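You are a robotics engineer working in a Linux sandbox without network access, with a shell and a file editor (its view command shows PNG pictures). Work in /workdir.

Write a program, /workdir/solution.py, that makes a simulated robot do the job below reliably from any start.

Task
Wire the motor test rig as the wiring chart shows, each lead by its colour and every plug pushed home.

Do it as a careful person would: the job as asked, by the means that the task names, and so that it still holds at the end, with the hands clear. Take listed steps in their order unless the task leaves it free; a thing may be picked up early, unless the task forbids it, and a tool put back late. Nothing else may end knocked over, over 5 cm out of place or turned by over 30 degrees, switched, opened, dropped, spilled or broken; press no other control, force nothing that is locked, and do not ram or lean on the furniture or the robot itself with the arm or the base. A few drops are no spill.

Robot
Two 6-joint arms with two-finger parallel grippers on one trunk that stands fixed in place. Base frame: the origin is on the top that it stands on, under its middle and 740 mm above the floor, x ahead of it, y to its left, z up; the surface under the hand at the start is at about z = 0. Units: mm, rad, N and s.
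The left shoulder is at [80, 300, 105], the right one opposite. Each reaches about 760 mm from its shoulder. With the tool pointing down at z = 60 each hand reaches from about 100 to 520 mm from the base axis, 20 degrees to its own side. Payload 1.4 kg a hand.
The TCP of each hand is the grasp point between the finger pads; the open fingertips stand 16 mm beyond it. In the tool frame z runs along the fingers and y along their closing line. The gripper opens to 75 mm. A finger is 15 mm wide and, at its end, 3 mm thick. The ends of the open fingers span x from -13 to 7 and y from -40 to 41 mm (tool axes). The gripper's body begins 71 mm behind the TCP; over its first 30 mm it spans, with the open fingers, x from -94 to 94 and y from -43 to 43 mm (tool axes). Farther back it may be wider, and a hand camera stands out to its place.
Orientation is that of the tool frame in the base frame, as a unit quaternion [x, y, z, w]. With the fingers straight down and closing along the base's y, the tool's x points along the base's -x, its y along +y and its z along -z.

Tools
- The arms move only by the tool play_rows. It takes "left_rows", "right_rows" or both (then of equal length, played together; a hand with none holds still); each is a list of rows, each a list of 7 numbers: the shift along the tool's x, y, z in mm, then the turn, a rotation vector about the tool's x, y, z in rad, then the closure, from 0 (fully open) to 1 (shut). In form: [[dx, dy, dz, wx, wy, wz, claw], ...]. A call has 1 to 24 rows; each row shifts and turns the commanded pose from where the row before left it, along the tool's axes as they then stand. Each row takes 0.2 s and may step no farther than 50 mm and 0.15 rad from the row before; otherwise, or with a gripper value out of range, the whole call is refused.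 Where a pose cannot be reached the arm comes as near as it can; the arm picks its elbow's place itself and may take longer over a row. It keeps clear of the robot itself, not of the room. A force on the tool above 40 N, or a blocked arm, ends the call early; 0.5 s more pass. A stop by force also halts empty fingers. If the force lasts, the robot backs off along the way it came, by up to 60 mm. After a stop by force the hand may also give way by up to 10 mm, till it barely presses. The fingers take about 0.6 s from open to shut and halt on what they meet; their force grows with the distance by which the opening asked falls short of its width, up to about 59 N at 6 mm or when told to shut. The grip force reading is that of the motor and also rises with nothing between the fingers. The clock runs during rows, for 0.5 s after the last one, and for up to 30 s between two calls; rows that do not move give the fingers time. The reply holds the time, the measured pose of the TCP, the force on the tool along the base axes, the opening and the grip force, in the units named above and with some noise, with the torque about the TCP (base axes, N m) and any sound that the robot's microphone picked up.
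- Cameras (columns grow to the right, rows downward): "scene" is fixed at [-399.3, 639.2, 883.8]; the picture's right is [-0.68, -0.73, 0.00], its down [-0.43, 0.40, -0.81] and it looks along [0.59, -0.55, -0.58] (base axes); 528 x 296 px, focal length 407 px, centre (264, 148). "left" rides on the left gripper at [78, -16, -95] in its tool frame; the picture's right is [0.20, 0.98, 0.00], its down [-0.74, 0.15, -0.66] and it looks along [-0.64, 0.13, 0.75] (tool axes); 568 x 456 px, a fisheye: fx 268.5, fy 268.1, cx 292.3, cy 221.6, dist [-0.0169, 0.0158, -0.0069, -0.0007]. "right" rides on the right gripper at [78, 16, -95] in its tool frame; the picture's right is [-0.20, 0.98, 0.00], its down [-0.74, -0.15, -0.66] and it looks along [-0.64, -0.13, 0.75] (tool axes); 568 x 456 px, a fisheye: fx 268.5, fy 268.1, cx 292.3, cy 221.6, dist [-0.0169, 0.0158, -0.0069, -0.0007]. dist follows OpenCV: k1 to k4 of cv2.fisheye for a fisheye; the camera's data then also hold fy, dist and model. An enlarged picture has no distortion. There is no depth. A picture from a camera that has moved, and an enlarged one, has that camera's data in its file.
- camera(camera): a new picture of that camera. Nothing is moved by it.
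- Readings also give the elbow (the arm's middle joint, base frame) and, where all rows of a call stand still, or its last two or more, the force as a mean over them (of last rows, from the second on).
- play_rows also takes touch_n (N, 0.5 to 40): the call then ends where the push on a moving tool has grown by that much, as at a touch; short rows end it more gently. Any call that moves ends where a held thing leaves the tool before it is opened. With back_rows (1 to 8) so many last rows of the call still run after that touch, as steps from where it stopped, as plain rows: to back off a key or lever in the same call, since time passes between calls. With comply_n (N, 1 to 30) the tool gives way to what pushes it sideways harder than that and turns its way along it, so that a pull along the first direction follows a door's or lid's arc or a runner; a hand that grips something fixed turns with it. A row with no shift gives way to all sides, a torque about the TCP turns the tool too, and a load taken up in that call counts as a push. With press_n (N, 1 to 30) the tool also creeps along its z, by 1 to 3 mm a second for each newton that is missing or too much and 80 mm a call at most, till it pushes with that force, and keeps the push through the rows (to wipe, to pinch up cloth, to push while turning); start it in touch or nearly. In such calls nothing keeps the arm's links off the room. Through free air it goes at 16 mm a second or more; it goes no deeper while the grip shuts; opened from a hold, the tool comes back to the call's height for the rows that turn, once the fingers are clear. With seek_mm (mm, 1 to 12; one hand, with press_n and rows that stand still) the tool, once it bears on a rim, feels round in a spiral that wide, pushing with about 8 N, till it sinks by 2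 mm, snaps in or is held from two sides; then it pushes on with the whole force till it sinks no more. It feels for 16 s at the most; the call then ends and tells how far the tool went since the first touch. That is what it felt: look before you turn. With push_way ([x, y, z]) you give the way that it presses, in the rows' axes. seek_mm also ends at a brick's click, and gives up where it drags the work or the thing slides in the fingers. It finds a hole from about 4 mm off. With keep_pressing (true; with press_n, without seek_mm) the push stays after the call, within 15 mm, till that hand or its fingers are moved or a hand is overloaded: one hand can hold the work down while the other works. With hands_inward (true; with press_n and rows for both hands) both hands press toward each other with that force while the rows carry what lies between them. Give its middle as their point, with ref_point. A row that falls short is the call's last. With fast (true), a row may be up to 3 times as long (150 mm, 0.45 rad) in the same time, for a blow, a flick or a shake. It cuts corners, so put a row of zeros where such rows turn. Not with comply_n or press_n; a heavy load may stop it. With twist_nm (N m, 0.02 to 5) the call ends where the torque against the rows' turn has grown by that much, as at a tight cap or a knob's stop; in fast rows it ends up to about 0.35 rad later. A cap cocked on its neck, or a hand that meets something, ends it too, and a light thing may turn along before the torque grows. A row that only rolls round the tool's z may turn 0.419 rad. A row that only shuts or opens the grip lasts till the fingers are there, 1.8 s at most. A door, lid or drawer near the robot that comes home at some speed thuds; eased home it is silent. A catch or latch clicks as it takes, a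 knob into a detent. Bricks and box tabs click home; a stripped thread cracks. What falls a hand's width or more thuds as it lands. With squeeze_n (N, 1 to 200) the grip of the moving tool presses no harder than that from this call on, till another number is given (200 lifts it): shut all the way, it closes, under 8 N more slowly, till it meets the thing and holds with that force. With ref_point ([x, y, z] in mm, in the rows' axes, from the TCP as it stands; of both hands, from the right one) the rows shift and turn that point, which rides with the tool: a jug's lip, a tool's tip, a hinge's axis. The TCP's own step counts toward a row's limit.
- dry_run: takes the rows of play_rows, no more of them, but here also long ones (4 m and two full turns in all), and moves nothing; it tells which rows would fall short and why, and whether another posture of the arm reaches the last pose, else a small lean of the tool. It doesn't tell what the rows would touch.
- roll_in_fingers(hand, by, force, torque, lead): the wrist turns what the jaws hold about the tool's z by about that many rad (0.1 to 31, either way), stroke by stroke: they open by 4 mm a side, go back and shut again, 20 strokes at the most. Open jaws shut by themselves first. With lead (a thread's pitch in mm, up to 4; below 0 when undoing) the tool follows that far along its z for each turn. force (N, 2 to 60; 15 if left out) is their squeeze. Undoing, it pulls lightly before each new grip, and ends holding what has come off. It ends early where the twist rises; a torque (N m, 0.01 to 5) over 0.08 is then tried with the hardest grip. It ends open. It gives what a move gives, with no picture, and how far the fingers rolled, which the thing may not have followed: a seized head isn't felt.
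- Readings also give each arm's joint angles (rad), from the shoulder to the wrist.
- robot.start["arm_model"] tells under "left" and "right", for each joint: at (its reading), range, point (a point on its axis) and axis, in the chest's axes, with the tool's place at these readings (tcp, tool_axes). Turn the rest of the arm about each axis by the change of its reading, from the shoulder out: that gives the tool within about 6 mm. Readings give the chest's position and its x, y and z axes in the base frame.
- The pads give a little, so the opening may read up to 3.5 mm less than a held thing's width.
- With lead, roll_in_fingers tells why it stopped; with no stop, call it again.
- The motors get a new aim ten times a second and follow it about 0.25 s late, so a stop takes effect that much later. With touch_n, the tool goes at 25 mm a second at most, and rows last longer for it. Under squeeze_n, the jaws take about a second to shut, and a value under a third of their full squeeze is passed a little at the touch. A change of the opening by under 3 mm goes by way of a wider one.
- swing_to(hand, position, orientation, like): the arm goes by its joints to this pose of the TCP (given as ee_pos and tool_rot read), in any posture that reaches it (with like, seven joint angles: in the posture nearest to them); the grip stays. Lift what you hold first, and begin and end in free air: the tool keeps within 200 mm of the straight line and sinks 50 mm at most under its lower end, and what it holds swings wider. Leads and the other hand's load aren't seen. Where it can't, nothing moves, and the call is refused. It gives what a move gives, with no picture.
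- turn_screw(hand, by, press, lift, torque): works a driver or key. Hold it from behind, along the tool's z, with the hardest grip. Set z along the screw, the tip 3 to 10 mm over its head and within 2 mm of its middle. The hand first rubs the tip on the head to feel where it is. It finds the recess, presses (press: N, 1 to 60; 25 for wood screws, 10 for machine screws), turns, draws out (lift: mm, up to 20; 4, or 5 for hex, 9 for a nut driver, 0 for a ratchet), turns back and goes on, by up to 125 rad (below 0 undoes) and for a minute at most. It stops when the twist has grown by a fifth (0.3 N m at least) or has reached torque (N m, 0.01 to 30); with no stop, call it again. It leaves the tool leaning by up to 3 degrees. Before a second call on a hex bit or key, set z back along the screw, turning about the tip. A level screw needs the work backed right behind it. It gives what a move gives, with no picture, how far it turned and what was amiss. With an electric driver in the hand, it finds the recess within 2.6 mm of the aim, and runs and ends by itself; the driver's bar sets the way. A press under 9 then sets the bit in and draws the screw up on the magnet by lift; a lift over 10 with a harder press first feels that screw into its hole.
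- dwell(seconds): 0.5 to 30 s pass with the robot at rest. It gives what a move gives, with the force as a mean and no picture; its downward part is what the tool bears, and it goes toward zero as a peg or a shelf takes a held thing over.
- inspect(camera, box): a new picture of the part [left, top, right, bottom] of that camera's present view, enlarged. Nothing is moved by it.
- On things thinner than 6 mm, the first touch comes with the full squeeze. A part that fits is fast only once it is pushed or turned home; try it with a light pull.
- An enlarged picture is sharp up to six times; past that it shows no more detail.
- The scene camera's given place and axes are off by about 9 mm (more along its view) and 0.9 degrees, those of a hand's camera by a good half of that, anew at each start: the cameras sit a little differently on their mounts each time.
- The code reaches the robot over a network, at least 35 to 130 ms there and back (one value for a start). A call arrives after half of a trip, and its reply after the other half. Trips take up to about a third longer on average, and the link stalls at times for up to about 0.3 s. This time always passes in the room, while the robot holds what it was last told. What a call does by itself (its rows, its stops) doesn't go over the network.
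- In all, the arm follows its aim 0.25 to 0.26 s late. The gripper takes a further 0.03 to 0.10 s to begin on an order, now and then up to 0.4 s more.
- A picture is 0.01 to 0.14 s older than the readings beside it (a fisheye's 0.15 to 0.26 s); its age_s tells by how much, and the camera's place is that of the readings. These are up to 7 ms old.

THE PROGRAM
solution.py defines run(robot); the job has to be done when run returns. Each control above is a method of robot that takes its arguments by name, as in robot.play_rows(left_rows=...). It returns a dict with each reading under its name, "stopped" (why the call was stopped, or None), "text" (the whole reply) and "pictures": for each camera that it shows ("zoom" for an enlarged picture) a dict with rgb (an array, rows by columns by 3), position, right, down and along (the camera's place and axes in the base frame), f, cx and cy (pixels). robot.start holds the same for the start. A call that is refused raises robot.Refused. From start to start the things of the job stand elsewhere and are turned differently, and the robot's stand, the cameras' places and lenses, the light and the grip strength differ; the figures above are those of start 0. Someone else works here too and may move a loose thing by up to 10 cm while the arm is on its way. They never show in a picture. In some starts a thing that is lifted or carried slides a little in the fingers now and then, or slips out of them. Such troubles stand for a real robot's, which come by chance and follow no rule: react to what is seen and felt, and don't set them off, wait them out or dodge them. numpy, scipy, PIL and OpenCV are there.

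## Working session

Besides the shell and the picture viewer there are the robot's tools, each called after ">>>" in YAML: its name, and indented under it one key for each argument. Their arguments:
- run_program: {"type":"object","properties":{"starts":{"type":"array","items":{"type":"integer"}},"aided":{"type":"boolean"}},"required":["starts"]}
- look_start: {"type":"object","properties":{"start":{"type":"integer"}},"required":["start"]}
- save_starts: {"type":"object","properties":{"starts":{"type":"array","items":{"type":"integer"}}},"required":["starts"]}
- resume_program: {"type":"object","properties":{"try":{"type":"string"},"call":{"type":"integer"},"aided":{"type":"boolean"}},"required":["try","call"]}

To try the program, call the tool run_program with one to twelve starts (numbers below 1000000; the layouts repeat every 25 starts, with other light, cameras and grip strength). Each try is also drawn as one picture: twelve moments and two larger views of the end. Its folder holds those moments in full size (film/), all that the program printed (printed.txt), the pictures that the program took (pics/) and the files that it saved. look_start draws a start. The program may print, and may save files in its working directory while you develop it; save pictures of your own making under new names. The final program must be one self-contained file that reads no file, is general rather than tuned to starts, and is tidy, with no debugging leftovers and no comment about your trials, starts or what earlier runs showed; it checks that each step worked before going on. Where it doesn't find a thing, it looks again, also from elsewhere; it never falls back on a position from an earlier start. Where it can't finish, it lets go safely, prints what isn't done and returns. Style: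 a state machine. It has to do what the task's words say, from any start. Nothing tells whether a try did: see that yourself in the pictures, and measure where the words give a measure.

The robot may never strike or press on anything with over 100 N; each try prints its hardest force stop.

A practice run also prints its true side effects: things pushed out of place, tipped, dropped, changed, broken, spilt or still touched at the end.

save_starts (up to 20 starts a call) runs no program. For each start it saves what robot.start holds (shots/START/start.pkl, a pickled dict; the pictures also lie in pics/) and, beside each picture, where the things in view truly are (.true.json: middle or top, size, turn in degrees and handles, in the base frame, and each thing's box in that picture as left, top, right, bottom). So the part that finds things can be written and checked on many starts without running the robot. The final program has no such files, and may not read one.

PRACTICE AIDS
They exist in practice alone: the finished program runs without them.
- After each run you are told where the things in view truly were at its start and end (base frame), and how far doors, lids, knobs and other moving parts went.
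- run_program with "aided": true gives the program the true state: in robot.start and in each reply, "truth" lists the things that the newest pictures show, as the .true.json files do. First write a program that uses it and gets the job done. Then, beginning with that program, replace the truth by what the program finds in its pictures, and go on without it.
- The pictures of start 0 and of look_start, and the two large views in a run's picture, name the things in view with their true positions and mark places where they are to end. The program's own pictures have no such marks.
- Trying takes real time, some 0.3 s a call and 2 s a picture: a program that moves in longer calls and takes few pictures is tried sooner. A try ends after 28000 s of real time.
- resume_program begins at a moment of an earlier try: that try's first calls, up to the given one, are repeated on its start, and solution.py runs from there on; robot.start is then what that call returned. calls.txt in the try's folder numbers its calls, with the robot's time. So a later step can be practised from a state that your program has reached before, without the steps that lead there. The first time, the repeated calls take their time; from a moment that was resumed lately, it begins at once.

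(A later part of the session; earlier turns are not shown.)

View /workdir/tmp/a.png

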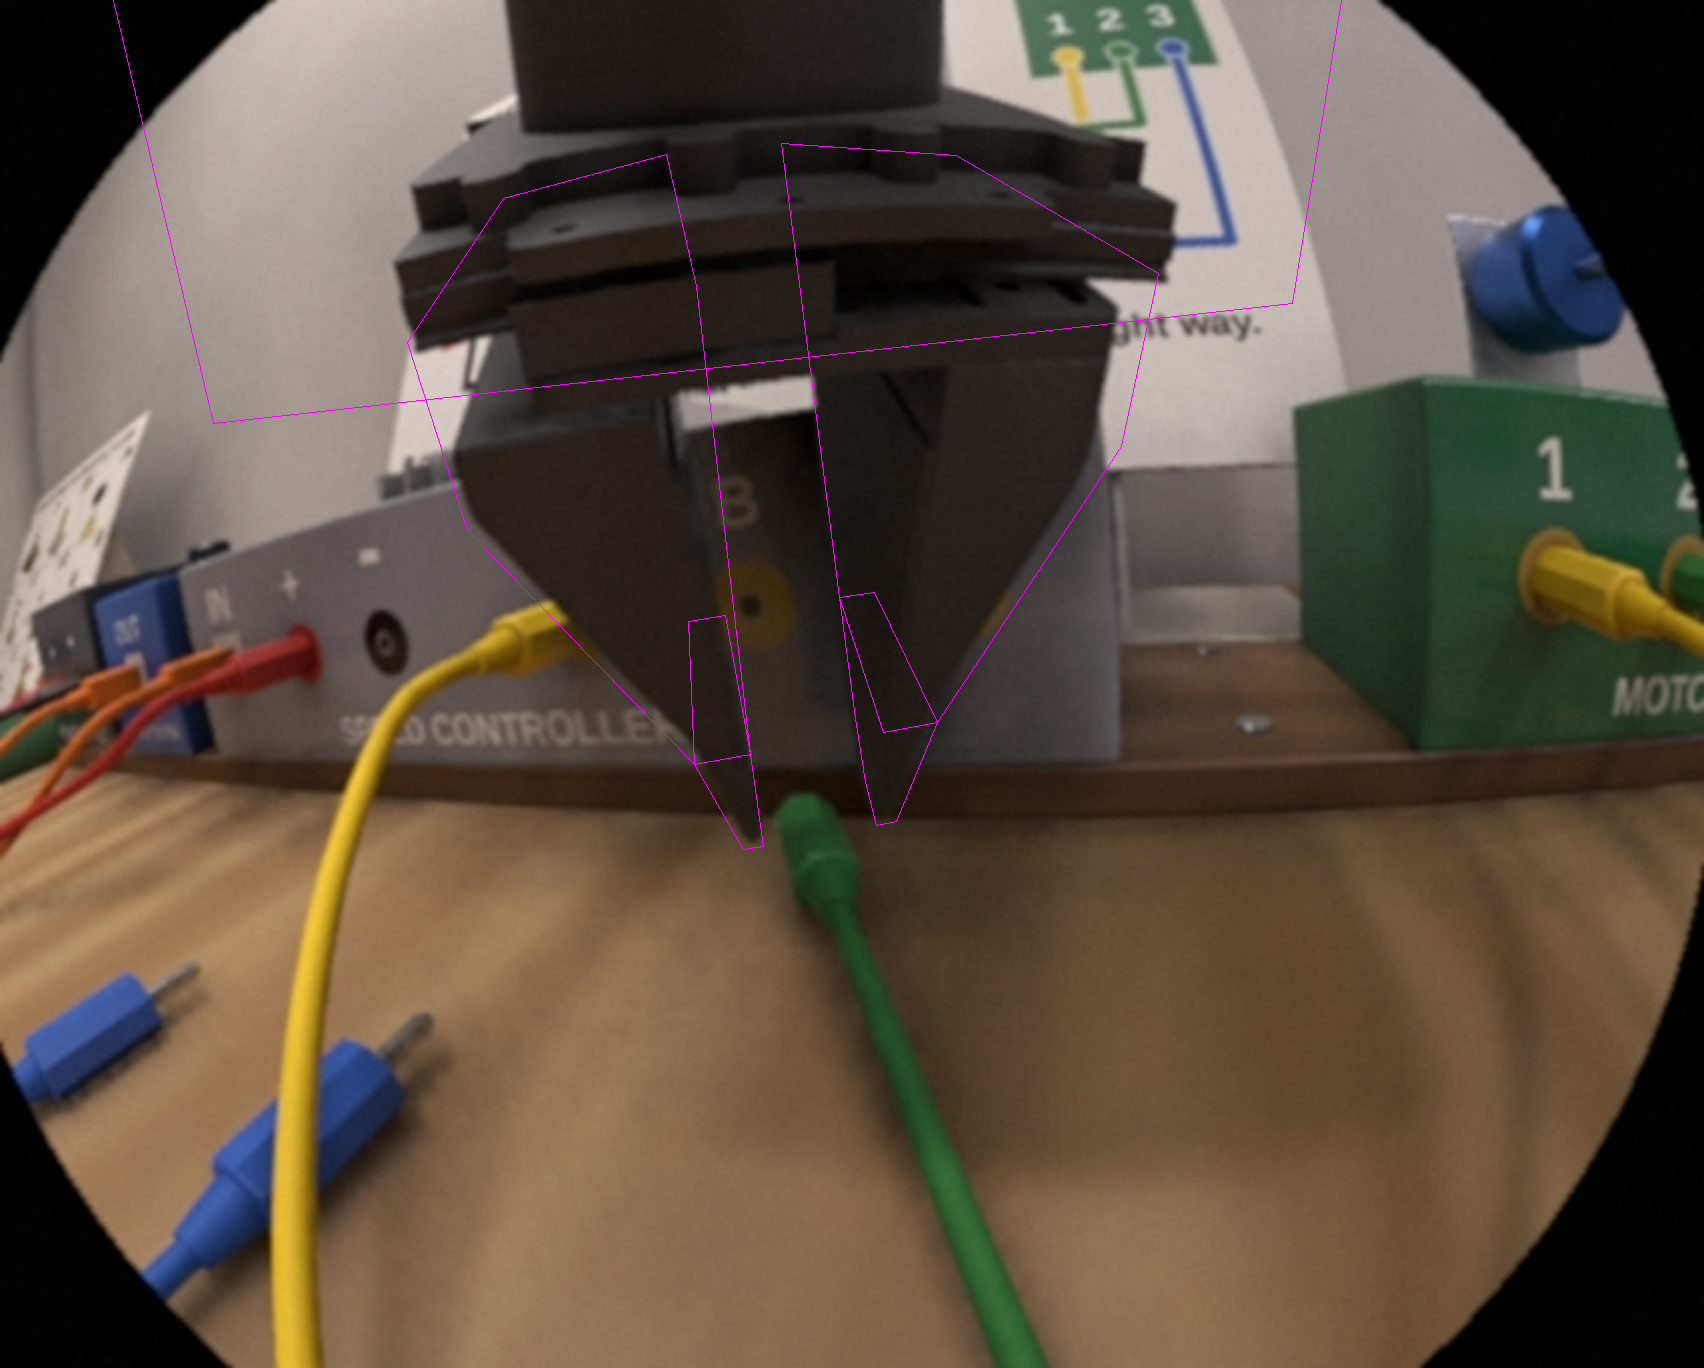

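```bash
cd /workdir; f(){ echo "== $1"; grep -v 'options\|crossed\| miss \| push [0-9]' runs/017_start$1/notes.txt | awk -v a=$2 -v b=$3 '$1>=a && $1<=b' | cut -c1-190; }; f 2 640 770; f 6 512 548; f 11 565 590; f 0 668 692
```

```text
== 2
643 871s r pushed [-6.64 -2.37 -1.35 -0.66  1.56 -1.36] [-17.0, 1.4, -1.8] True 
644 875s r STATE release blue motor 3 
649 879s r seated motor 3 [-0.1  1. ] 0.77 110 
649 879s r STATE look_again blue motor 3 
649 879s r STATE overview blue motor 3 
655 887s r over -345.55509080325123 [157, 140, 140] 
655 887s r seen blue [(0.42, array([ -57., -573.,   49.]), 94, 1), (0.33, array([ -66., -592.,   56.]), -85, 2)] 
655 887s r STATE choose blue motor 3 
655 887s r STATE search blue motor 3 
658 890s r seated controller B [2.45 1.  ] 0.23 156 
661 892s r seated controller B [2.45 1.  ] 0.24 178 
664 893s r seated controller B [-3.55  1.  ] 0.22 161 
664 893s r STATE overview blue motor 3 
670 900s r over -320 [149, 126, 100] 
670 900s r seen blue [(0.38, array([ -55., -604.,   50.]), -90, 7), (0.35, array([ -52., -609.,   61.]), -116, -33)] 
670 900s r STATE overview blue motor 3 
676 908s r over -120 [140, 90, 127] 
676 908s r seen blue [(0.44, array([ -80., -260.,   16.]), 118, 19), (0.31, array([-149., -418.,   90.]), -96, -12)] 
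676 908s r STATE overview blue motor 3 
682 917s r over -530 [114, 106, 110] 
682 917s r seen blue [(0.33, array([ -18., -563.,   20.]), 102, -6), (0.32, array([  -7., -674.,   29.]), -89, 15)] 
682 917s r STATE choose blue motor 3 
682 917s r STATE search blue motor 3 
685 920s r seated controller B [2.45 1.  ] 0.24 159 
688 922s r seated controller B [2.45 1.  ] 0.24 89 
691 924s r seated controller B [-3.55 -0.5 ] 0.22 166 
691 924s r STATE overview blue motor 3 
697 930s r over -275 [156, 105, 103] 
697 930s r seen blue [(0.61, array([ -58., -559.,   79.]), 93, 19), (0.4, array([ -71., -573.,   79.]), -106, -8)] 
697 930s r STATE overview blue motor 3 
706 943s l over -75 [109, 90, 109] 
706 943s l seen blue [(0.31, array([ -60., -279.,    2.]), -31, -30), (0.27, array([ -87., -275.,   31.]), 127, 12)] 
706 943s l STATE overview blue motor 3 
715 957s r over -485 [137, 102, 100] 
715 957s r seen blue [(0.34, array([ -12., -557.,   20.]), -101, 8), (0.33, array([ -52., -618.,   42.]), -97, -7)] 
715 957s r STATE choose blue motor 3 
715 957s r STATE search blue motor 3 
718 960s r seated controller B [2.45 1.  ] 0.23 160 
721 962s r seated controller B [2.45 1.  ] 0.26 155 
724 964s r seated controller B [-3.4  1. ] 0.21 155 
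724 964s r STATE overview blue motor 3 
730 970s r over -365 [138, 138, 145] 
730 970s r seen blue [(0.36, array([ -57., -573.,   48.]), 89, -6), (0.31, array([ -61., -582.,   51.]), -60, -18)] 
730 970s r STATE overview blue motor 3 
736 978s r over -165 [150, 126, 140] 
736 978s r seen blue [(0.52, array([ -72., -265.,    5.]), 97, 0)] 
736 978s r STATE overview blue motor 3 
742 986s r over -575 [103, 150, 110] 
742 986s r seen blue [(0.38, array([ -51., -633.,   50.]), 138, 11), (0.29, array([ -68., -570.,   49.]), 83, -26)] 
742 986s r STATE choose blue motor 3 
742 986s r   way blue controller B right 19.1 False False 16.5 
742 986s r STATE unplug blue controller + 
745 992s r seated controller + [0.05 0.5 ] 0.74 167 
752 1000s r took [-0.24 -0.07  0.58  0.07  0.18  0.1 ] 9.9 
753 1003s r pull 5 [ 3.92 -0.85  1.86 -0.11 -0.4  -0.44] {'snap'} 
754 1005s r pull 9 [37.37  8.17 10.94  2.1  -8.31 -1.55] {'pop', 'snap'} 
755 1007s r STATE set_down red controller + 
755 1007s r spot 15.6 [ -80.  -100.     6.2] 0 
758 1014s r STATE let_go red controller + 
760 1016s r STATE look_again red controller + 
760 1016s r STATE overview red controller + 
767 1024s r over -192.59980567817286 [190, 179, 174] 
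767 1024s r seen red [(0.78, array([ -72., -108.,    7.]), 27, -10)] 
767 1024s r seen blue [(0.91, array([ -96., -320.,    6.]), 42, 0)] 
767 1024s r STATE choose red controller + 
767 1024s r   way red controller + right 0.8 True True 0.8 
767 1024s r STATE approach red controller + 
== 6
515 690s l pushed [-3.82 -0.4  -1.43 -0.16  1.05 -0.24] [-13.3, -0.4, -1.7] True 
516 694s l STATE release orange tester OUT 
521 698s l seated tester OUT [-0.1  0. ] 0.8 113 
521 698s l STATE look_again orange tester OUT 
521 698s l STATE overview orange tester OUT 
530 710s r over -608.704607457809 [89, 104, 106] 
530 710s r seen yellow [(0.72, array([ -14., -646.,    5.]), -51, 0), (0.44, array([ -45., -363.,   38.]), 46, 8)] 
530 710s r STATE choose orange tester OUT 
530 710s r   way yellow motor 1 right 33.3 False False 19.5 
530 710s r   way yellow None right 28.3 False False 27.9 
530 710s r STATE unplug yellow motor 3 
533 717s r seated motor 3 [-0.1  0.5] 0.73 92 
540 725s r took [-0.24 -1.07 -0.6  -0.16 -0.15  0.08] 9.8 
541 727s r pull 5 [ 2.95  1.51  0.94  0.54 -0.52  0.59] {'snap'} 
542 729s r pull 9 [ 5.56  1.75  1.65  0.67 -1.14  0.96] {'snap'} 
543 732s r STATE set_down blue motor 3 
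543 732s r spot 12.8 [ -80.  -660.     6.2] 0 
546 736s r STATE let_go blue motor 3 
547 737s r STATE look_again blue motor 3 
547 737s r STATE overview blue motor 3 
== 11
568 736s r seated controller A [-0.1  0. ] 0.73 132 
568 736s r STATE look_again yellow controller A 
568 736s r STATE overview yellow controller A 
574 743s r over -620.0 [93, 105, 109] 
574 743s r seen yellow [(0.93, array([ -65., -684.,    6.]), -71, 0)] 
574 743s r STATE choose yellow controller A 
574 743s r   way yellow motor 1 right 19.2 True False 15.3 
574 743s r   way yellow None right 14.2 True False 26.8 
574 743s r STATE unplug yellow motor 3 
577 748s r seated motor 3 [0.05 0.  ] 0.73 94 
584 756s r took [-0.19 -0.37  0.56 -0.17 -0.05 -0.11] 9.9 
585 758s r pull 5 [ 3.02 -0.37  1.84 -0.04 -0.16  0.28] {'snap'} 
586 760s r pull 9 [14.39  0.22  2.25 -0.06 -2.42  0.74] {'snap', 'pop'} 
587 763s r STATE set_down blue motor 3 
587 763s r spot 2.9 [ -55.  -530.     6.2] 0 
590 768s r STATE let_go blue motor 3 
== 0
669 944s r seated motor 2 [-0.25  0.  ] 0.68 91 
669 944s r STATE look_again green motor 2 
669 944s r STATE overview green motor 2 
675 951s r over -508.4305089247657 [151, 171, 144] 
675 951s r seen orange [(0.83, array([-121., -272.,    6.]), -61, 0)] 
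675 951s r seen green [(0.91, array([ -30., -527.,    8.]), 57, -6)] 
675 951s r STATE choose green motor 2 
675 951s r   way green controller C right 26.8 False False 19.2 
675 951s r   way orange controller IN right 47.0 True False 30.8 
675 951s r   way orange controller IN left 41.5 True False 30.0 
675 951s r   way green None right 21.8 False False 29.5 
675 951s r STATE unplug green motor 1 
678 958s r seated motor 1 [-0.25  0.  ] 0.7 109 
685 966s r took [ 0.22 -0.07  0.6   0.01 -0.03 -0.15] 9.9 
686 969s r pull 5 [ 3.28 -0.3   1.75  0.05 -0.39  0.1 ] {'snap'} 
687 971s r pull 9 [ 48.56  -3.9   15.48  -0.93 -10.95   0.11] {'pop', 'snap'} 
688 973s r STATE set_down yellow motor 1 
688 973s r spot 6.4 [-130.  -620.     6.2] 0 
691 978s r STATE let_go yellow motor 1 
692 980s r STATE look_again yellow motor 1 
692 980s r STATE overview yellow motor 1 
```

```bash
cd /workdir; wc -l src/*.py solution.py; cat build.sh; cat src/a_geom.py
```

```text
   213 src/a_geom.py
   181 src/b_rig.py
   305 src/c_plug.py
   102 src/d_model.py
   210 src/e_arm.py
   275 src/f_plan.py
   548 src/g_job.py
  1869 solution.py
  3703 total
#!/bin/bash
# build.sh [final]
cd /workdir
if [ "$1" = final ]; then cat src/[a-g]_*.py | grep -v '# dev$' > solution.py
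else cat src/[a-g]_*.py dev/rec.py $1 > solution.py; fi
python3 -m py_compile solution.py
"""Wires the motor test rig: every lead by its colour, every plug pushed home.

All work is done in the rig's own frame (origin on the table under the supply's + jack, x into the
front faces, y to the left, z up).  Each hand camera finds that frame from the jacks, and a Kalman
filter learns from those pictures how the arm's readings differ from where the hand truly is.
"""
import collections
import copy
import functools
import itertools

import cv2
import numpy as np
from scipy.spatial import cKDTree
from scipy.spatial.transform import Rotation

HANDS = ("left", "right")
X, Y, Z = np.eye(3)


# ---------------------------------------------------------------- geometry

def turn(v):
    """Rotation matrix of a rotation vector."""
    return cv2.Rodrigues(np.asarray(v, float).reshape(3, 1))[0]


def turn_vector(R):
    return Rotation.from_matrix(R).as_rotvec()


def unit(v):
    v = np.asarray(v, float)
    return v / np.maximum(np.linalg.norm(v, axis=-1, keepdims=True), 1e-9)


def wrap(angle):
    return (angle + np.pi) % (2 * np.pi) - np.pi


class Pose:
    """A rigid placement: axes R (as columns) and origin p."""

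    def __init__(self, p=(0, 0, 0), R=None):
        self.p = np.array(p, float)
        self.R = np.eye(3) if R is None else R

    def __mul__(self, other):
        return Pose(self.p + self.R @ other.p, self.R @ other.R)

    def __call__(self, points):
        return np.asarray(points, float) @ self.R.T + self.p

    def inv(self):
        return Pose(-self.p @ self.R, self.R.T)

    def shifted(self, shift):
        return Pose(self.p + shift, self.R)

    def nudged(self, d):
        """Shifted by d[:3] and turned about its own origin by d[3:], both in the outer axes."""
        return Pose(self.p + d[:3], turn(d[3:]) @ self.R)

    def minus(self, other):
        """The nudge that takes other to this pose."""
        return np.r_[self.p - other.p, turn_vector(self.R @ other.R.T)]

    @property
    def heading(self):
        return np.arctan2(self.R[1, 0], self.R[0, 0])

    @property
    def slope(self):
        return np.arcsin(np.clip(self.R[2, 0], -1, 1))


def pointing(p, direction):
    """A pose with its x along direction and its y level."""
    along = unit(direction)
    across = unit(np.cross(Z, along))
    return Pose(p, np.transpose([along, across, np.cross(along, across)]))


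def hand_pose(p, yaw=0.0, pitch=25.0):
    """Tool pose with the fingers down, leaning forward by pitch and heading along yaw (degrees)."""
    return Pose(p, turn(np.radians(yaw) * Z) @ turn(np.radians(180 - pitch) * Y))


def filled(corners, count=7):
    """Points on all the lines between the corners of a convex part."""
    first, second = np.triu_indices(len(corners), 1)
    return np.linspace(corners[first], corners[second], count).reshape(-1, 3)


def jacobian(f, steps):
    """f(0) and its derivative, by differences."""
    at_zero = f(np.zeros(len(steps)))
    return at_zero, np.array([(f(d) - at_zero) / d.sum() for d in np.diag(steps)]).T


POSE_STEPS = [0.05] * 3 + [2e-4] * 3


class Chain:
    """Kinematics of one arm, in the base frame."""

    def __init__(self, model, chest):
        self.joints = [i for i, (low, high) in enumerate(model["range"]) if high > low]
        self.home = np.array(model["at"], float)[self.joints]
        self.limits = np.array(model["range"], float)[self.joints]
        self.limits[2, 0] = 0.6  # the elbow stays well short of straight
        self.points = np.array(model["point"], float)[self.joints] + chest
        self.axes = unit(np.array(model["axis"], float)[self.joints])
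        self.tool = Pose(np.add(model["tcp"], chest), Rotation.from_matrix(np.transpose(model["tool_axes"])).as_matrix())

    def forward(self, q):
        """The tool's pose and its Jacobian."""
        link, axes, points = Pose(), [], []
        for axis, point, angle in zip(self.axes, self.points, q - self.home):
            axes.append(link.R @ axis)
            points.append(link(point))
            R = turn(axis * angle)
            link = link * Pose(point - R @ point, R)
        tool = link * self.tool
        return tool, np.hstack([np.cross(axes, tool.p - np.array(points)), axes]).T

    def inverse(self, goal, q=None, margin=0.0):
        """Joint angles for a pose, and how far they miss it."""
        q = self.home if q is None else q
        scale = np.array([1, 1, 1, 200, 200, 200.0])
        for _ in range(60):
            tool, J = self.forward(q)
            miss = goal.minus(tool) * scale
            if np.linalg.norm(miss) < 0.02:
                break
            J = J * scale[:, None]
            step = np.linalg.solve(J.T @ J + 25 * np.eye(len(q)), J.T @ miss)
            step *= min(1, 0.3 / max(np.abs(step).max(), 1e-9))
            before, q = q, np.clip(q + step, self.limits[:, 0] + margin, self.limits[:, 1] - margin)
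            if (q != before + step).any() and np.abs(q - before).max() < 0.003:
                break
        return q, np.linalg.norm(miss)


# ---------------------------------------------------------------- pictures

def sample(image, pixels):
    pixels = np.atleast_2d(pixels).astype(np.float32)
    grid = pixels if pixels.ndim == 3 else pixels[:, None]
    values = cv2.remap(image, grid[..., 0], grid[..., 1], cv2.INTER_LINEAR, borderMode=cv2.BORDER_CONSTANT)
    return values if pixels.ndim == 3 else values[:, 0]


class View:
    """A picture with its lens."""

    def __init__(self, picture):
        self.image = cv2.GaussianBlur(np.asarray(picture["rgb"], np.float32), (0, 0), 0.7)
        self.focal = np.array([picture["f"], picture.get("fy", picture["f"])], float)
        self.centre = np.array([picture["cx"], picture["cy"]], float) - 0.5
        self.dist = picture.get("dist")
        axes = np.transpose([picture["right"], picture["down"], picture["along"]])
        self.as_read = Pose(picture["position"], Rotation.from_matrix(axes).as_matrix())
        rows, columns = np.indices(self.image.shape[:2])
        clear = np.pad(np.ones(np.subtract(rows.shape, 4), bool), 2)
        if self.dist is not None:
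            clear &= np.hypot(columns - self.centre[0], rows - self.centre[1]) < 1.04 * self.focal[0]
        self.clear = clear.astype(np.float32)
        self.camera = None  # its pose in the rig frame
        self.masks = self.covered = None  # 1 where each lead's colour shows, and where any does or nothing can be seen
        self.bare = None  # 1 where the table shows

    def pixel(self, points):
        """Where points given in the camera's axes show."""
        points = np.asarray(points, float)
        if self.dist is None:
            return points[..., :2] / np.maximum(points[..., 2:], 1e-3) * self.focal + self.centre
        r = np.maximum(np.linalg.norm(points[..., :2], axis=-1), 1e-9)
        angle = np.arctan2(r, points[..., 2])
        bent = angle * np.polyval([*self.dist[::-1], 1], angle ** 2)
        return points[..., :2] * (bent / r)[..., None] * self.focal + self.centre

    def shows(self, points):
        return (points[..., 2] > 15) & (sample(self.clear, self.pixel(points)) > 0.99)

    def index(self, points):
        """Rows and columns of points of the rig frame.  Those outside the picture fall on its border, which is not clear."""
        pixels = np.rint(self.pixel(self.camera.inv()(points))).astype(int)
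        return pixels[..., 1].clip(0, len(self.clear) - 1), pixels[..., 0].clip(0, self.clear.shape[1] - 1)

    def hidden(self, colour):
        """1 where something would hide this lead."""
        return self.covered - self.masks[colour]

    def without(self, parts, margin):
        """The same picture with these convex parts (camera axes) and a margin in mm around them left out."""
        hidden = np.zeros(self.clear.shape, np.uint8)
        for part in parts:
            points = filled(part)
            if (points[:, 2] > 5).any():
                pixels = np.clip(self.pixel(points[points[:, 2] > 5]), -5000, 5000)
                cv2.fillConvexPoly(hidden, cv2.convexHull(pixels.round().astype(np.int32)), 1)
        view = copy.copy(self)
        view.clear = self.clear * (cv2.distanceTransform(1 - hidden, cv2.DIST_L2, 3) > margin * self.focal[0] / 120)
        return view

    def across(self, points, normals, tangents):
        """For points on edges: their pixels, the edges' normals in the picture, and pixels per mm along those."""
        pixels = self.pixel(points)
        along = unit(self.pixel(points + 0.2 * tangents) - pixels)
        normal = np.c_[-along[:, 1], along[:, 0]]
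        scale = ((self.pixel(points + 0.2 * normals) - pixels) * normal).sum(1) / 0.2
        return pixels, normal * np.sign(scale)[:, None], np.abs(scale)
```

```bash
cd /workdir; cat src/g_job.py | head -420
```

```text
# ---------------------------------------------------------------- the job

FIRST_LOOKS = [((295, 135, 170), 0, 30), ((270, 200, 200), 0, 35), ((290, 40, 170), 0, 30), ((320, 220, 150), -10, 25)]
FURTHER_LOOKS = [((320, 220, 140), -15, 22), ((340, 150, 105), -20, 25)]  # all in the base frame, for the left hand
PARKED = ((230, 410, 190), 25, 15)
OVERVIEW = [((-105, 0, 140), 10), ((-225, 95, 150), 14), ((-225, -95, 150), 14)]  # from the middle of a stretch
STRETCHES = (-320, -120, -530)
HALF_STRETCH = 190
PECKS = [(0, 0), (0, 0), (0, 1.3), (0, -1.3), (1.3, 0), (-1.3, 0)]
HOME_GAP = 1.2
TRIES_PER_LEAD = 14
MOST_STEPS = 600
MOST_STEPS = 260  # dev


def base_pose(arm, place):
    (x, y, z), yaw, pitch = place
    return hand_pose((x, arm.side * y, z), arm.side * yaw, pitch)


class Job:
    """The state machine.  Each state is a method that returns the next one."""

    def __init__(self, robot):
        self.arms = [Arm(robot, hand) for hand in HANDS]
        self.lost = list(self.arms)  # those that have yet to find the rig
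        self.arm = None  # the one at work; the other is parked
        self.loose = {colour: [] for colour in WIRING}
        self.seated, self.checked = set(), set()  # jacks with their plugs in, and those since seen to be home
        self.scenes = []  # those taken since a lead was last touched
        self.lines, self.crossed = {}, {}  # how the cables run, and how they cross
        self.tries = collections.Counter()
        self.stretches = list(STRETCHES)  # where to look next
        self.plug = self.jack = self.way = self.others = self.held = self.roll = self.taken_at = self.gap = None
        self.pecks = 0

    def run(self):
        state = self.survey
        for _ in range(MOST_STEPS):
            note(self, "STATE", state.__name__, self.plug and self.plug.colour, self.jack)  # dev
            try:
                state = state()
            except Exception as trouble:
                note(self, "EXC", __import__("traceback").format_exc())  # dev
                print(f"Trouble while in state {state.__name__}: {trouble!r}")
                self.tries["trouble"] += 1
                state = self.survey if self.lost else self.put_back if self.held else self.look_again
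            if state is None or self.tries["trouble"] > 5:
                break
        try:
            self.withdraw()
        finally:
            self.report()

    # ------------------------------------------------------------ helpers

    @property
    def holding(self):
        return self.arm.closure == 1 and (7 < self.arm.width < 15 if self.way.on_body else self.arm.width > 0.4)

    @property
    def all_loose(self):
        return [plug for plugs in self.loose.values() for plug in plugs]

    def open_jacks(self, colour):
        return [jack for jack in WIRING[colour] if jack not in self.seated]

    def look(self, point=None, size=70):
        plugs = [seated_pose(jack)(part) for jack in self.seated for part in shape_of(LEAD_OF[jack]).parts[:2]]
        if self.held:
            plugs += [(self.arm.tool * self.held)(part) for part in self.plug.shape.parts]
        return self.arm.look(point, size, plugs)

    def rise(self):
        """Takes the empty hand straight up out of the cables."""
        tool = self.arm.tool
        if tool.p[2] < 95:
            self.arm.move(tool.shifted((min(0, -40 - tool.p[0]), 0, 100 - tool.p[2])), step=SLOW, rest=0)

    def employ(self, arm):
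        """Parks the hand at work if another one is to take over."""
        if self.arm not in (None, arm):
            self.rise()
            x, y, _ = self.arm.read.p
            self.arm.steer(hand_pose((min(x, 300), y, 160), 0, 25), rest=0)
            if not self.arm.fly(base_pose(self.arm, PARKED)):
                raise RuntimeError(f"the {self.arm.hand} hand cannot get clear")
        if arm not in (None, self.arm):
            arm.fly(base_pose(arm, FURTHER_LOOKS[0]))
        self.arm = arm

    def strain(self, arm, *ys):
        """What speaks against this arm working at these places along the rig."""
        beyond = max(-arm.side * (y + arm.model.state[1]) for y in ys)
        return max(0, beyond) / 50 + max(0, beyond - 120) / 10 + (arm is not self.arm)

    def employ_at(self, y):
        """Has the better placed hand stand ready, above the cables."""
        self.employ(min(self.arms, key=lambda arm: self.strain(arm, y)))
        self.rise()

    def bring(self, *poses):
        """Takes the held plug slowly through these poses.  Tells whether it got there."""
        return self.arm.move(*(pose * self.held.inv() for pose in poses), step=SLOW) and self.holding

    def plugs_by_jack(self):
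        """The loose plugs that are known, each under the jack that it is meant for."""
        found = {}
        for colour, plugs in self.loose.items():
            jacks, plugs = self.open_jacks(colour), sorted(plugs, key=lambda plug: -plug.middle[1])
            if len(plugs) == 1:
                jacks.sort(key=lambda jack: abs(jack_point(jack)[1] - plugs[0].middle[1]))
            found.update(zip(jacks, plugs))
        return found

    def jack_for(self, plug):
        return next(jack for jack, other in self.plugs_by_jack().items() if other is plug)

    def plan(self):
        return Plan({jack: plug.middle for jack, plug in self.plugs_by_jack().items()}, self.seated, self.crossed)

    def note_plugs(self, scene):
        """Takes over the loose plugs that a new scene shows, and keeps those known elsewhere."""
        for colour, known in self.loose.items():
            wanted = len(self.open_jacks(colour))
            hits = scene.plugs(colour, wanted) if wanted else []
            note(self, "seen", colour, [(round(float(s), 2), p.p.round(), round(np.degrees(p.heading)), round(np.degrees(p.slope))) for s, p in hits]) if hits else 0  # dev
            seen = [Plug(colour, pose, scene) for score, pose in hits if score > 0.45 and scene.spans(pose.p[1])]
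            kept = [plug for plug in known if plug.scene in self.scenes or abs(plug.middle[1] - scene.middle) > HALF_STRETCH]
            self.loose[colour] = []
            for plug in sorted(seen[:wanted] + kept, key=lambda plug: (plug.scene not in self.scenes, abs(plug.middle[1] - plug.scene.middle))):
                if len(self.loose[colour]) < wanted and all(np.linalg.norm(plug.middle - other.middle) > 11 + 9 * (
                        plug.scene is not other.scene) for other in self.loose[colour]):
                    self.loose[colour].append(plug)

    def note_cables(self):
        """Follows the cables of the leads that are not done, and sees how they cross."""
        plugs, fresh = self.plugs_by_jack(), {}
        for colour, jacks in WIRING.items():
            if self.loose[colour] and all(jack in plugs or jack in self.seated for jack in jacks):
                halves = [plugs.get(jack) or self.seated_plug(jack) for jack in jacks]
                left, right = (np.vstack([half.pose.p, half.line]) for half in halves)
                self.lines[colour] = np.vstack([left, right[::-1]])
                if all(half.scene in self.scenes and half.scene.spans(half.middle[1]) for half in halves):
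                    fresh[colour] = self.lines[colour]
        for pair in itertools.combinations(fresh, 2):
            self.crossed |= weave([view for scene in self.scenes for view in scene.views], {colour: fresh[colour] for colour in pair})
        note(self, "crossed", {a[:3] + "/" + b[:3]: v.astype(int).tolist() for (a, b), v in self.crossed.items() if v[1]})  # dev

    def seated_plug(self, jack):
        return Plug(LEAD_OF[jack], seated_pose(jack), min(self.scenes, key=lambda scene: abs(scene.middle - jack_point(jack)[1])))

    def forget_scenes(self):
        while self.scenes:
            self.scenes.pop().fade()

    def free_spots(self, plug):
        """Costs and poses of places to lay a plug down, the best first."""
        jack, others = self.jack_for(plug), surroundings(plug, plug.scene, self.seated)
        others = others[cKDTree(plug.line[:30]).query(others)[0] > 8]
        taken = cKDTree(np.vstack([others] + [other.middle for other in self.all_loose if other is not plug])[:, :2])
        grips = np.mgrid[-175:-70:25.0, -730:45:10.0, 5:6].reshape(3, -1).T
        grips = grips[plug.scene.spans(grips[:, 1])]
        gaps = taken.query((grips[:, None] + np.outer((28, 14, 0, -12), X))[..., :2])[0].min(1)
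        costs = self.plan().laid_at(jack, grips, self.lines) + 8 * np.exp(-(gaps / 14) ** 2)
        costs += np.abs(grips[:, 1] - jack_point(jack)[1]) / 100 + np.abs(grips[:, 0] + 100) / 60
        return [(costs[k], lying(grips[k, 0] + 20, grips[k, 1], 0, plug.shape)) for k in np.argsort(costs)[:60]]

    def press(self, home, shape, forces):
        """Pushes the held plug harder by steps, till it has clicked or will not go in, and eases off.  Tells whether it clicked."""
        arm, jack = self.arm, jack_point(self.jack)
        arm.heard.discard("snap")
        at_first, before = home.p[0] - arm.tool.p[0], 0
        for force in forces:
            short, clicked = home.p[0] - arm.tool.p[0], "snap" in arm.heard
            note(self, "push", force, "short", round(short, 1), home.minus(arm.tool) * (1, 1, 1, 57, 57, 57), arm.reading("contact_force"), clicked)  # dev
            if not clicked and (before >= 7 and short > shape.pin - 1 or before >= 13 and at_first - short - FLEX * before < 1.5):
                break
            shift, before = min(0, 2 - short) * X, force
            if not arm.bear(home.shifted(shift), force * X, jack + shift + shape.pin * X) or clicked or "snap" in arm.heard and force >= 16:
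                break
        note(self, "pushed", home.minus(arm.tool) * (1, 1, 1, 57, 57, 57), arm.reading("contact_force"), "snap" in arm.heard)  # dev
        arm.bear(home.shifted(min(0, arm.tool.p[0] - home.p[0] - FLEX * before) * X), 1.0 * X, jack)
        return "snap" in arm.heard

    def take_seated(self):
        """Grips the plug that stands in the jack.  Gives the tool's pose that has it home, or None."""
        arm, shape = self.arm, shape_of(LEAD_OF[self.jack])
        held = grip_at(Pose(jack_point(self.jack) + (6 - shape.body) * X), 33, 0).inv() * seated_pose(self.jack)
        self.roll = way_in(arm, held, self.jack, self.seated) or 0
        home = seated_pose(self.jack, self.roll) * held.inv()
        tool = home.shifted(-max(0, self.gap) * X)
        arm.open_to(OPENING)
        arm.move(tool * Pose(-35 * Z))
        self.look(jack_point(self.jack), 110)
        if arm.correct(tool * Pose(-12 * Z), step=6) and arm.correct(tool, step=5) and arm.correct(tool) and arm.grip(0) and 7 < arm.width < 15:
            note(self, "took", tool.minus(arm.tool) * (1, 1, 1, 57, 57, 57), arm.width)  # dev
            return home
        return None

    def leave_seated(self):
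        self.arm.let_loose(OPENING)
        self.arm.move(self.arm.tool * Pose(-30 * Z), step=SLOW, rest=0)

    def gap_at(self, jack):
        """Looks at a jack from above.  Tells how far its plug stands out, or None if there is none."""
        colour = LEAD_OF[jack]
        for offset in ((-30, 0, 80), (-45, 25, 85), (-45, -25, 85)):
            self.arm.hover(hand_pose(jack_point(jack) + offset, 0, 6))
            view = self.look(jack_point(jack) - 15 * X, 75)[-1]
            x, y, z = np.mgrid[-13:2.5:0.15, -1:1.1:0.5, 0:1].reshape(3, -1)
            nudge, score = sharpest(view, view.camera, colour, seated_pose(jack), np.c_[x, y, z, z, z, z], 0.008 * np.abs(x))
            note(self, "seated", jack, nudge[:2], round(score, 2), view.fitting)  # dev
            if score > 0.5:
                return -nudge[0]
        return None

    def visit(self, jack):
        """Has the nearer hand see how far the plug stands out of a jack."""
        self.employ_at(jack_point(jack)[1])
        self.arm.open_to(OPENING)
        return self.gap_at(jack)

    # ------------------------------------------------------------ states

    def survey(self):
        """A hand finds the rig and learns its own errors."""
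        arm = self.lost[-1]
        self.tries[arm.hand] += 1
        if self.tries[arm.hand] > 6:
            print(f"The {arm.hand} hand cannot find the rig.")
            return None
        self.employ(arm)
        arm.model = HandModel(arm.model.chain, arm.model.nominal_seat)
        arm.open_to(FULL_OPENING)
        arm.fly(base_pose(arm, FIRST_LOOKS[(self.tries[arm.hand] - 1) % len(FIRST_LOOKS)]))
        views = arm.look(afresh=True)
        if views[0].fitting < 80:
            return self.survey
        for place in FURTHER_LOOKS + [((245, y - 15 * self.tries[arm.hand], 85), 0, 12) for y in (200, 170)]:
            arm.fly(base_pose(arm, place))
            views += self.look()
        arm.fly(arm.read.shifted(60 * Z))
        if arm.table is not None and arm.find_fingertips(views[-2:]):
            self.lost.remove(arm)
        note(self, arm.hand, [v.fitting for v in views], arm.model.state[:3], arm.model.state[12:15])  # dev
        return self.survey if self.lost else self.overview

    def overview(self):
        """Looks at a stretch of the table from three places."""
        middle, shift = self.stretches[0], (self.tries["search"] % 3) * np.array([-18, 0, -12])
        self.employ_at(middle)
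        self.arm.open_to(0)
        views = []
        for place, pitch in OVERVIEW:
            self.arm.hover(hand_pose(shift + place + middle * Y, 0, pitch))
            views += self.look()
        note(self, "over", middle, [view.fitting for view in views])  # dev
        self.scenes.append(Scene(views, (-345, middle - 300, 2), (3, middle + 300, 95)))
        self.note_plugs(self.scenes[-1])
        self.note_cables()
        del self.stretches[0]
        return self.overview if self.stretches else self.choose

    def options(self):
        """The costs of what could be done next: a plug, and the jack that it goes to or None if it is laid aside."""
        plan, options = self.plan(), []
        for jack, plug in self.plugs_by_jack().items():
            if self.tries[plug.colour] < TRIES_PER_LEAD:
                cost = 1.5 * (plug.scene not in self.scenes) + abs(plug.middle[1] - self.arm.tool.p[1]) / 300
                options.append((cost + plan.after(jack, plan.leads) - 3 * (OTHER_JACK[jack] in self.seated), jack, plug))
                options.append((cost + self.free_spots(plug)[0][0] + DETOUR * (1 + self.tries[plug.colour, "laid"] / 2), None, plug))
        return sorted(options, key=lambda option: option[0])

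    def choose(self):
        """Picks the next plug, where it is to go, and the hand."""
        best, options = (np.inf,), self.options()
        note(self, "options", [(j and j[:1] + j[-2:], p.colour[:3], p.pose.p[:2].round().tolist(), round(float(c), 1)) for c, j, p in options[:5]])  # dev
        for cost, jack, plug in options:
            missed = 3 * self.tries[self.jack_for(plug), "missed"]
            for arm in sorted(self.arms, key=lambda arm: arm is not self.arm):
                total = cost + missed + self.strain(arm, plug.middle[1], jack_point(jack)[1] if jack else plug.middle[1])
                if total < best[0] and (way := way_to_grasp(arm, plug, jack, self.seated, plug.scene)):
                    total += min(way.cost, 12 + 0.3 * way.cost)
                    note(self, "  way", plug.colour, jack, arm.hand, round(way.cost, 1), way.on_body, way.to_plug_in, round(total, 1))  # dev
                    best = min(best, (total, arm, jack, plug, way), key=lambda choice: choice[0])
            for above in self.seated:
                if exposure([above], plug.middle) > 0.3 and self.tries[above, "out"] < 3:
                    total = cost + 18 - 2 * exposure([above], plug.middle) + 4 * self.tries[above, "out"]
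                    best = min(best, (total, None, above, plug, None), key=lambda choice: choice[0])
        if best[0] == np.inf:
            return self.search if len(self.seated) < len(JACKS) else self.inspect
        _, arm, self.jack, self.plug, self.way = best
        if self.plug.scene not in self.scenes or abs(self.plug.middle[1] - self.plug.scene.middle) > HALF_STRETCH:
            self.look_next_at(self.plug.middle[1])
            return self.overview
        if not self.way:
            return self.unplug
        self.employ(arm)
        self.tries.update([self.plug.colour, self.jack_for(self.plug), (self.jack_for(self.plug), "missed")])
        return self.approach

    def look_next_at(self, y):
        """Sets the stretch that takes in the most loose plugs around this place."""
        near = [y] + [plug.middle[1] for plug in self.all_loose if abs(plug.middle[1] - y) < 250]
        self.stretches = [np.clip(np.clip((min(near) + max(near)) / 2, y - 120, y + 120), -620, -60)]

    def search(self):
        """Looks into the open jacks and over the whole table again, each time from other places."""
        self.tries["search"] += 1
        if self.tries["search"] > 6:
            return None
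        for jack in JACKS:
            if jack not in self.seated and self.tries[jack] and self.visit(jack) is not None:
                self.seated.add(jack)
        self.forget_scenes()
        self.stretches = [y + 45 * (self.tries["search"] % 3 - 1) for y in STRETCHES]
        return self.overview

    def approach(self):
        """Looks at the plug from close by and settles the grasp."""
        arm, plug = self.arm, self.plug
        self.rise()
        arm.open_to(0)
        tool = self.way.tool
        yaw = np.clip(np.degrees(np.arctan2(-tool.R[0, 1], tool.R[1, 1])), -60, 60)
        arm.hover(hand_pose((*tool.p[:2], 95), yaw, 8))
        steep = self.look()[0]
        arm.hover(hand_pose((min(tool.p[0], -40), tool.p[1], max(82, tool.p[2] + 30)), yaw, 33))
        view = self.look(plug.pose(-22 * X), 100)[-1]
        pose, share = settle(plug.scene.views + [steep, view], plug.colour, plug.pose)
        there = likeness([steep, view], plug.colour, pose(-plug.shape.body / 2 * X)[None], pose.R.T[:1])[0]
        note(self, "hover", pose.p, round(np.degrees(pose.heading)), round(np.degrees(pose.slope)), round(share, 2), round(there, 2), steep.fitting, view.fitting, (plug.pose.inv() * pose).p)  # dev
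        if there < 0.3:
            return self.look_again
        near = Scene(plug.scene.views + [steep, view], np.r_[plug.middle[:2] - 85, 2], np.r_[np.minimum(plug.middle[:2] + 85, (3, 200)), 95])
        close = Plug(plug.colour, pose, near)
        self.way = way_to_grasp(arm, close, self.jack, self.seated, near)
        if not self.way:
            return self.look_again
        note(self, "way", round(self.way.cost, 1), self.way.on_body, self.way.to_plug_in, (pose.inv() * self.way.tool)(FINGERTIP * (1, 0, 1)))  # dev
        plug.pose, self.others = pose, surroundings(close, near, self.seated)
        return self.grasp

    def grasp(self):
        """Comes down with shut fingers, parts what hangs in the way, and takes the plug."""
        arm, plug, tool = self.arm, self.plug, self.way.tool
        over, step = tool.shifted((plug.shape.half + 8) * Z), way_past(tool, self.others, self.seated)
        note(self, "past", step, "out", way_out(plug, tool, self.others))  # dev
        if not arm.correct(tool.shifted(step + max(30, 70 - tool.p[2]) * Z), over.shifted(step), over):
            return self.let_go
        arm.open_to(OPENING)
        arm.correct(over, over)
        arm.correct(tool.shifted(2 * Z), step=5)
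        view = self.look(plug.pose(-15 * X), 60)[-1]
        flat = plug.pose.p[2] == plug.shape.half or abs(plug.pose.slope) < 0.01
        seen, share, count = fit_plug([(view, view.camera)], plug.colour, plug.pose, [3, 3, 0.3 if flat else 1, 0.01, 0.02, 0.15])
        note(self, "low", (plug.pose.inv() * seen).p, round(share, 2), count, view.fitting, "err", (seen * plug.pose.inv() * tool).minus(arm.tool)[:3])  # dev
        if share > 0.5 and count > 20 and self.way.on_body:
            tool, plug.pose = seen * plug.pose.inv() * tool, seen
        for _ in range(3):
            arm.correct(tool, step=5)
            if (np.abs(tool.minus(arm.tool)[:3]) < (1.5, 2, 1.5)).all():
                break
        arm.grip(0)
        note(self, "shut err", tool.minus(arm.tool)[:3], arm.width)  # dev
        if not self.holding:
            return self.let_go
        self.held = arm.tool.inv() * plug.pose
        self.held = between_fingers(self.held) if self.way.on_body else self.held
        self.taken_at, self.pecks, self.tries[self.jack_for(plug), "missed"] = arm.tool * self.held, 0, 0
        return self.lift

    def lift(self):
        """Draws the plug out from under what lies over it, and raises it above the cables."""
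        here, arm = self.taken_at, self.arm
        back = here.shifted(2 * Z - way_out(self.plug, arm.tool, self.others) * turn(here.heading * Z) @ X)
        if clearance(back * self.held.inv(), self.seated) < 2:
            back = here
        high = back.shifted((min(0, -45 - back.p[0]), 0, max(15, 72 - back.p[2])))
        if not self.bring(back, high):
            return self.put_back
        self.roll = way_in(arm, self.held, self.jack, self.seated) if self.way.to_plug_in else None
        return self.set_down if self.roll is None else self.carry

    def carry(self):
        staged = staged_pose(self.jack, self.roll)
        return self.check_grip if self.bring(staged.shifted(14 * Z), staged) else self.put_back

    def check_grip(self):
        """Sees how the plug sits in the fingers."""
        if self.arm.unsure:
            self.arm.stand_free()
        view = self.look((self.arm.tool * self.held)(-20 * X), 60)[-1]
        nudge, score = sharpest(view, self.arm.model.seat(), self.plug.colour, self.held, *slips(self.held))
        note(self, "in hand", nudge * (1, 1, 1, 57, 57, 57), round(score, 2), self.arm.width)  # dev
        if score > 0.62:
            self.held = self.held * Pose().nudged(nudge)
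        elif self.pecks > 1:
            return self.set_down
        self.roll = way_in(self.arm, self.held, self.jack, self.seated)
        return self.set_down if self.roll is None else self.line_up

    def line_up(self):
        """Brings the pin before the hole, by sight."""
        arm, pin = self.arm, self.plug.shape.pin
        ready = seated_pose(self.jack, self.roll).shifted((-pin - 4, *PECKS[self.pecks]))
        if not self.bring(ready.shifted((-14, 0, 14)), ready.shifted(-4 * X)):
            return self.put_back
        miss = np.inf
        for _ in range(5):
            if miss > 2:
                self.look(jack_point(self.jack), 110)
            miss = np.linalg.norm((ready(pin * X) - (arm.tool * self.held)(pin * X))[1:])
            note(self, "miss", ready(pin * X) - (arm.tool * self.held)(pin * X), (ready * self.held.inv()).minus(arm.tool)[3:] * 57)  # dev
            if miss < 0.8:
                break
            arm.correct(ready * self.held.inv(), most=50)
```

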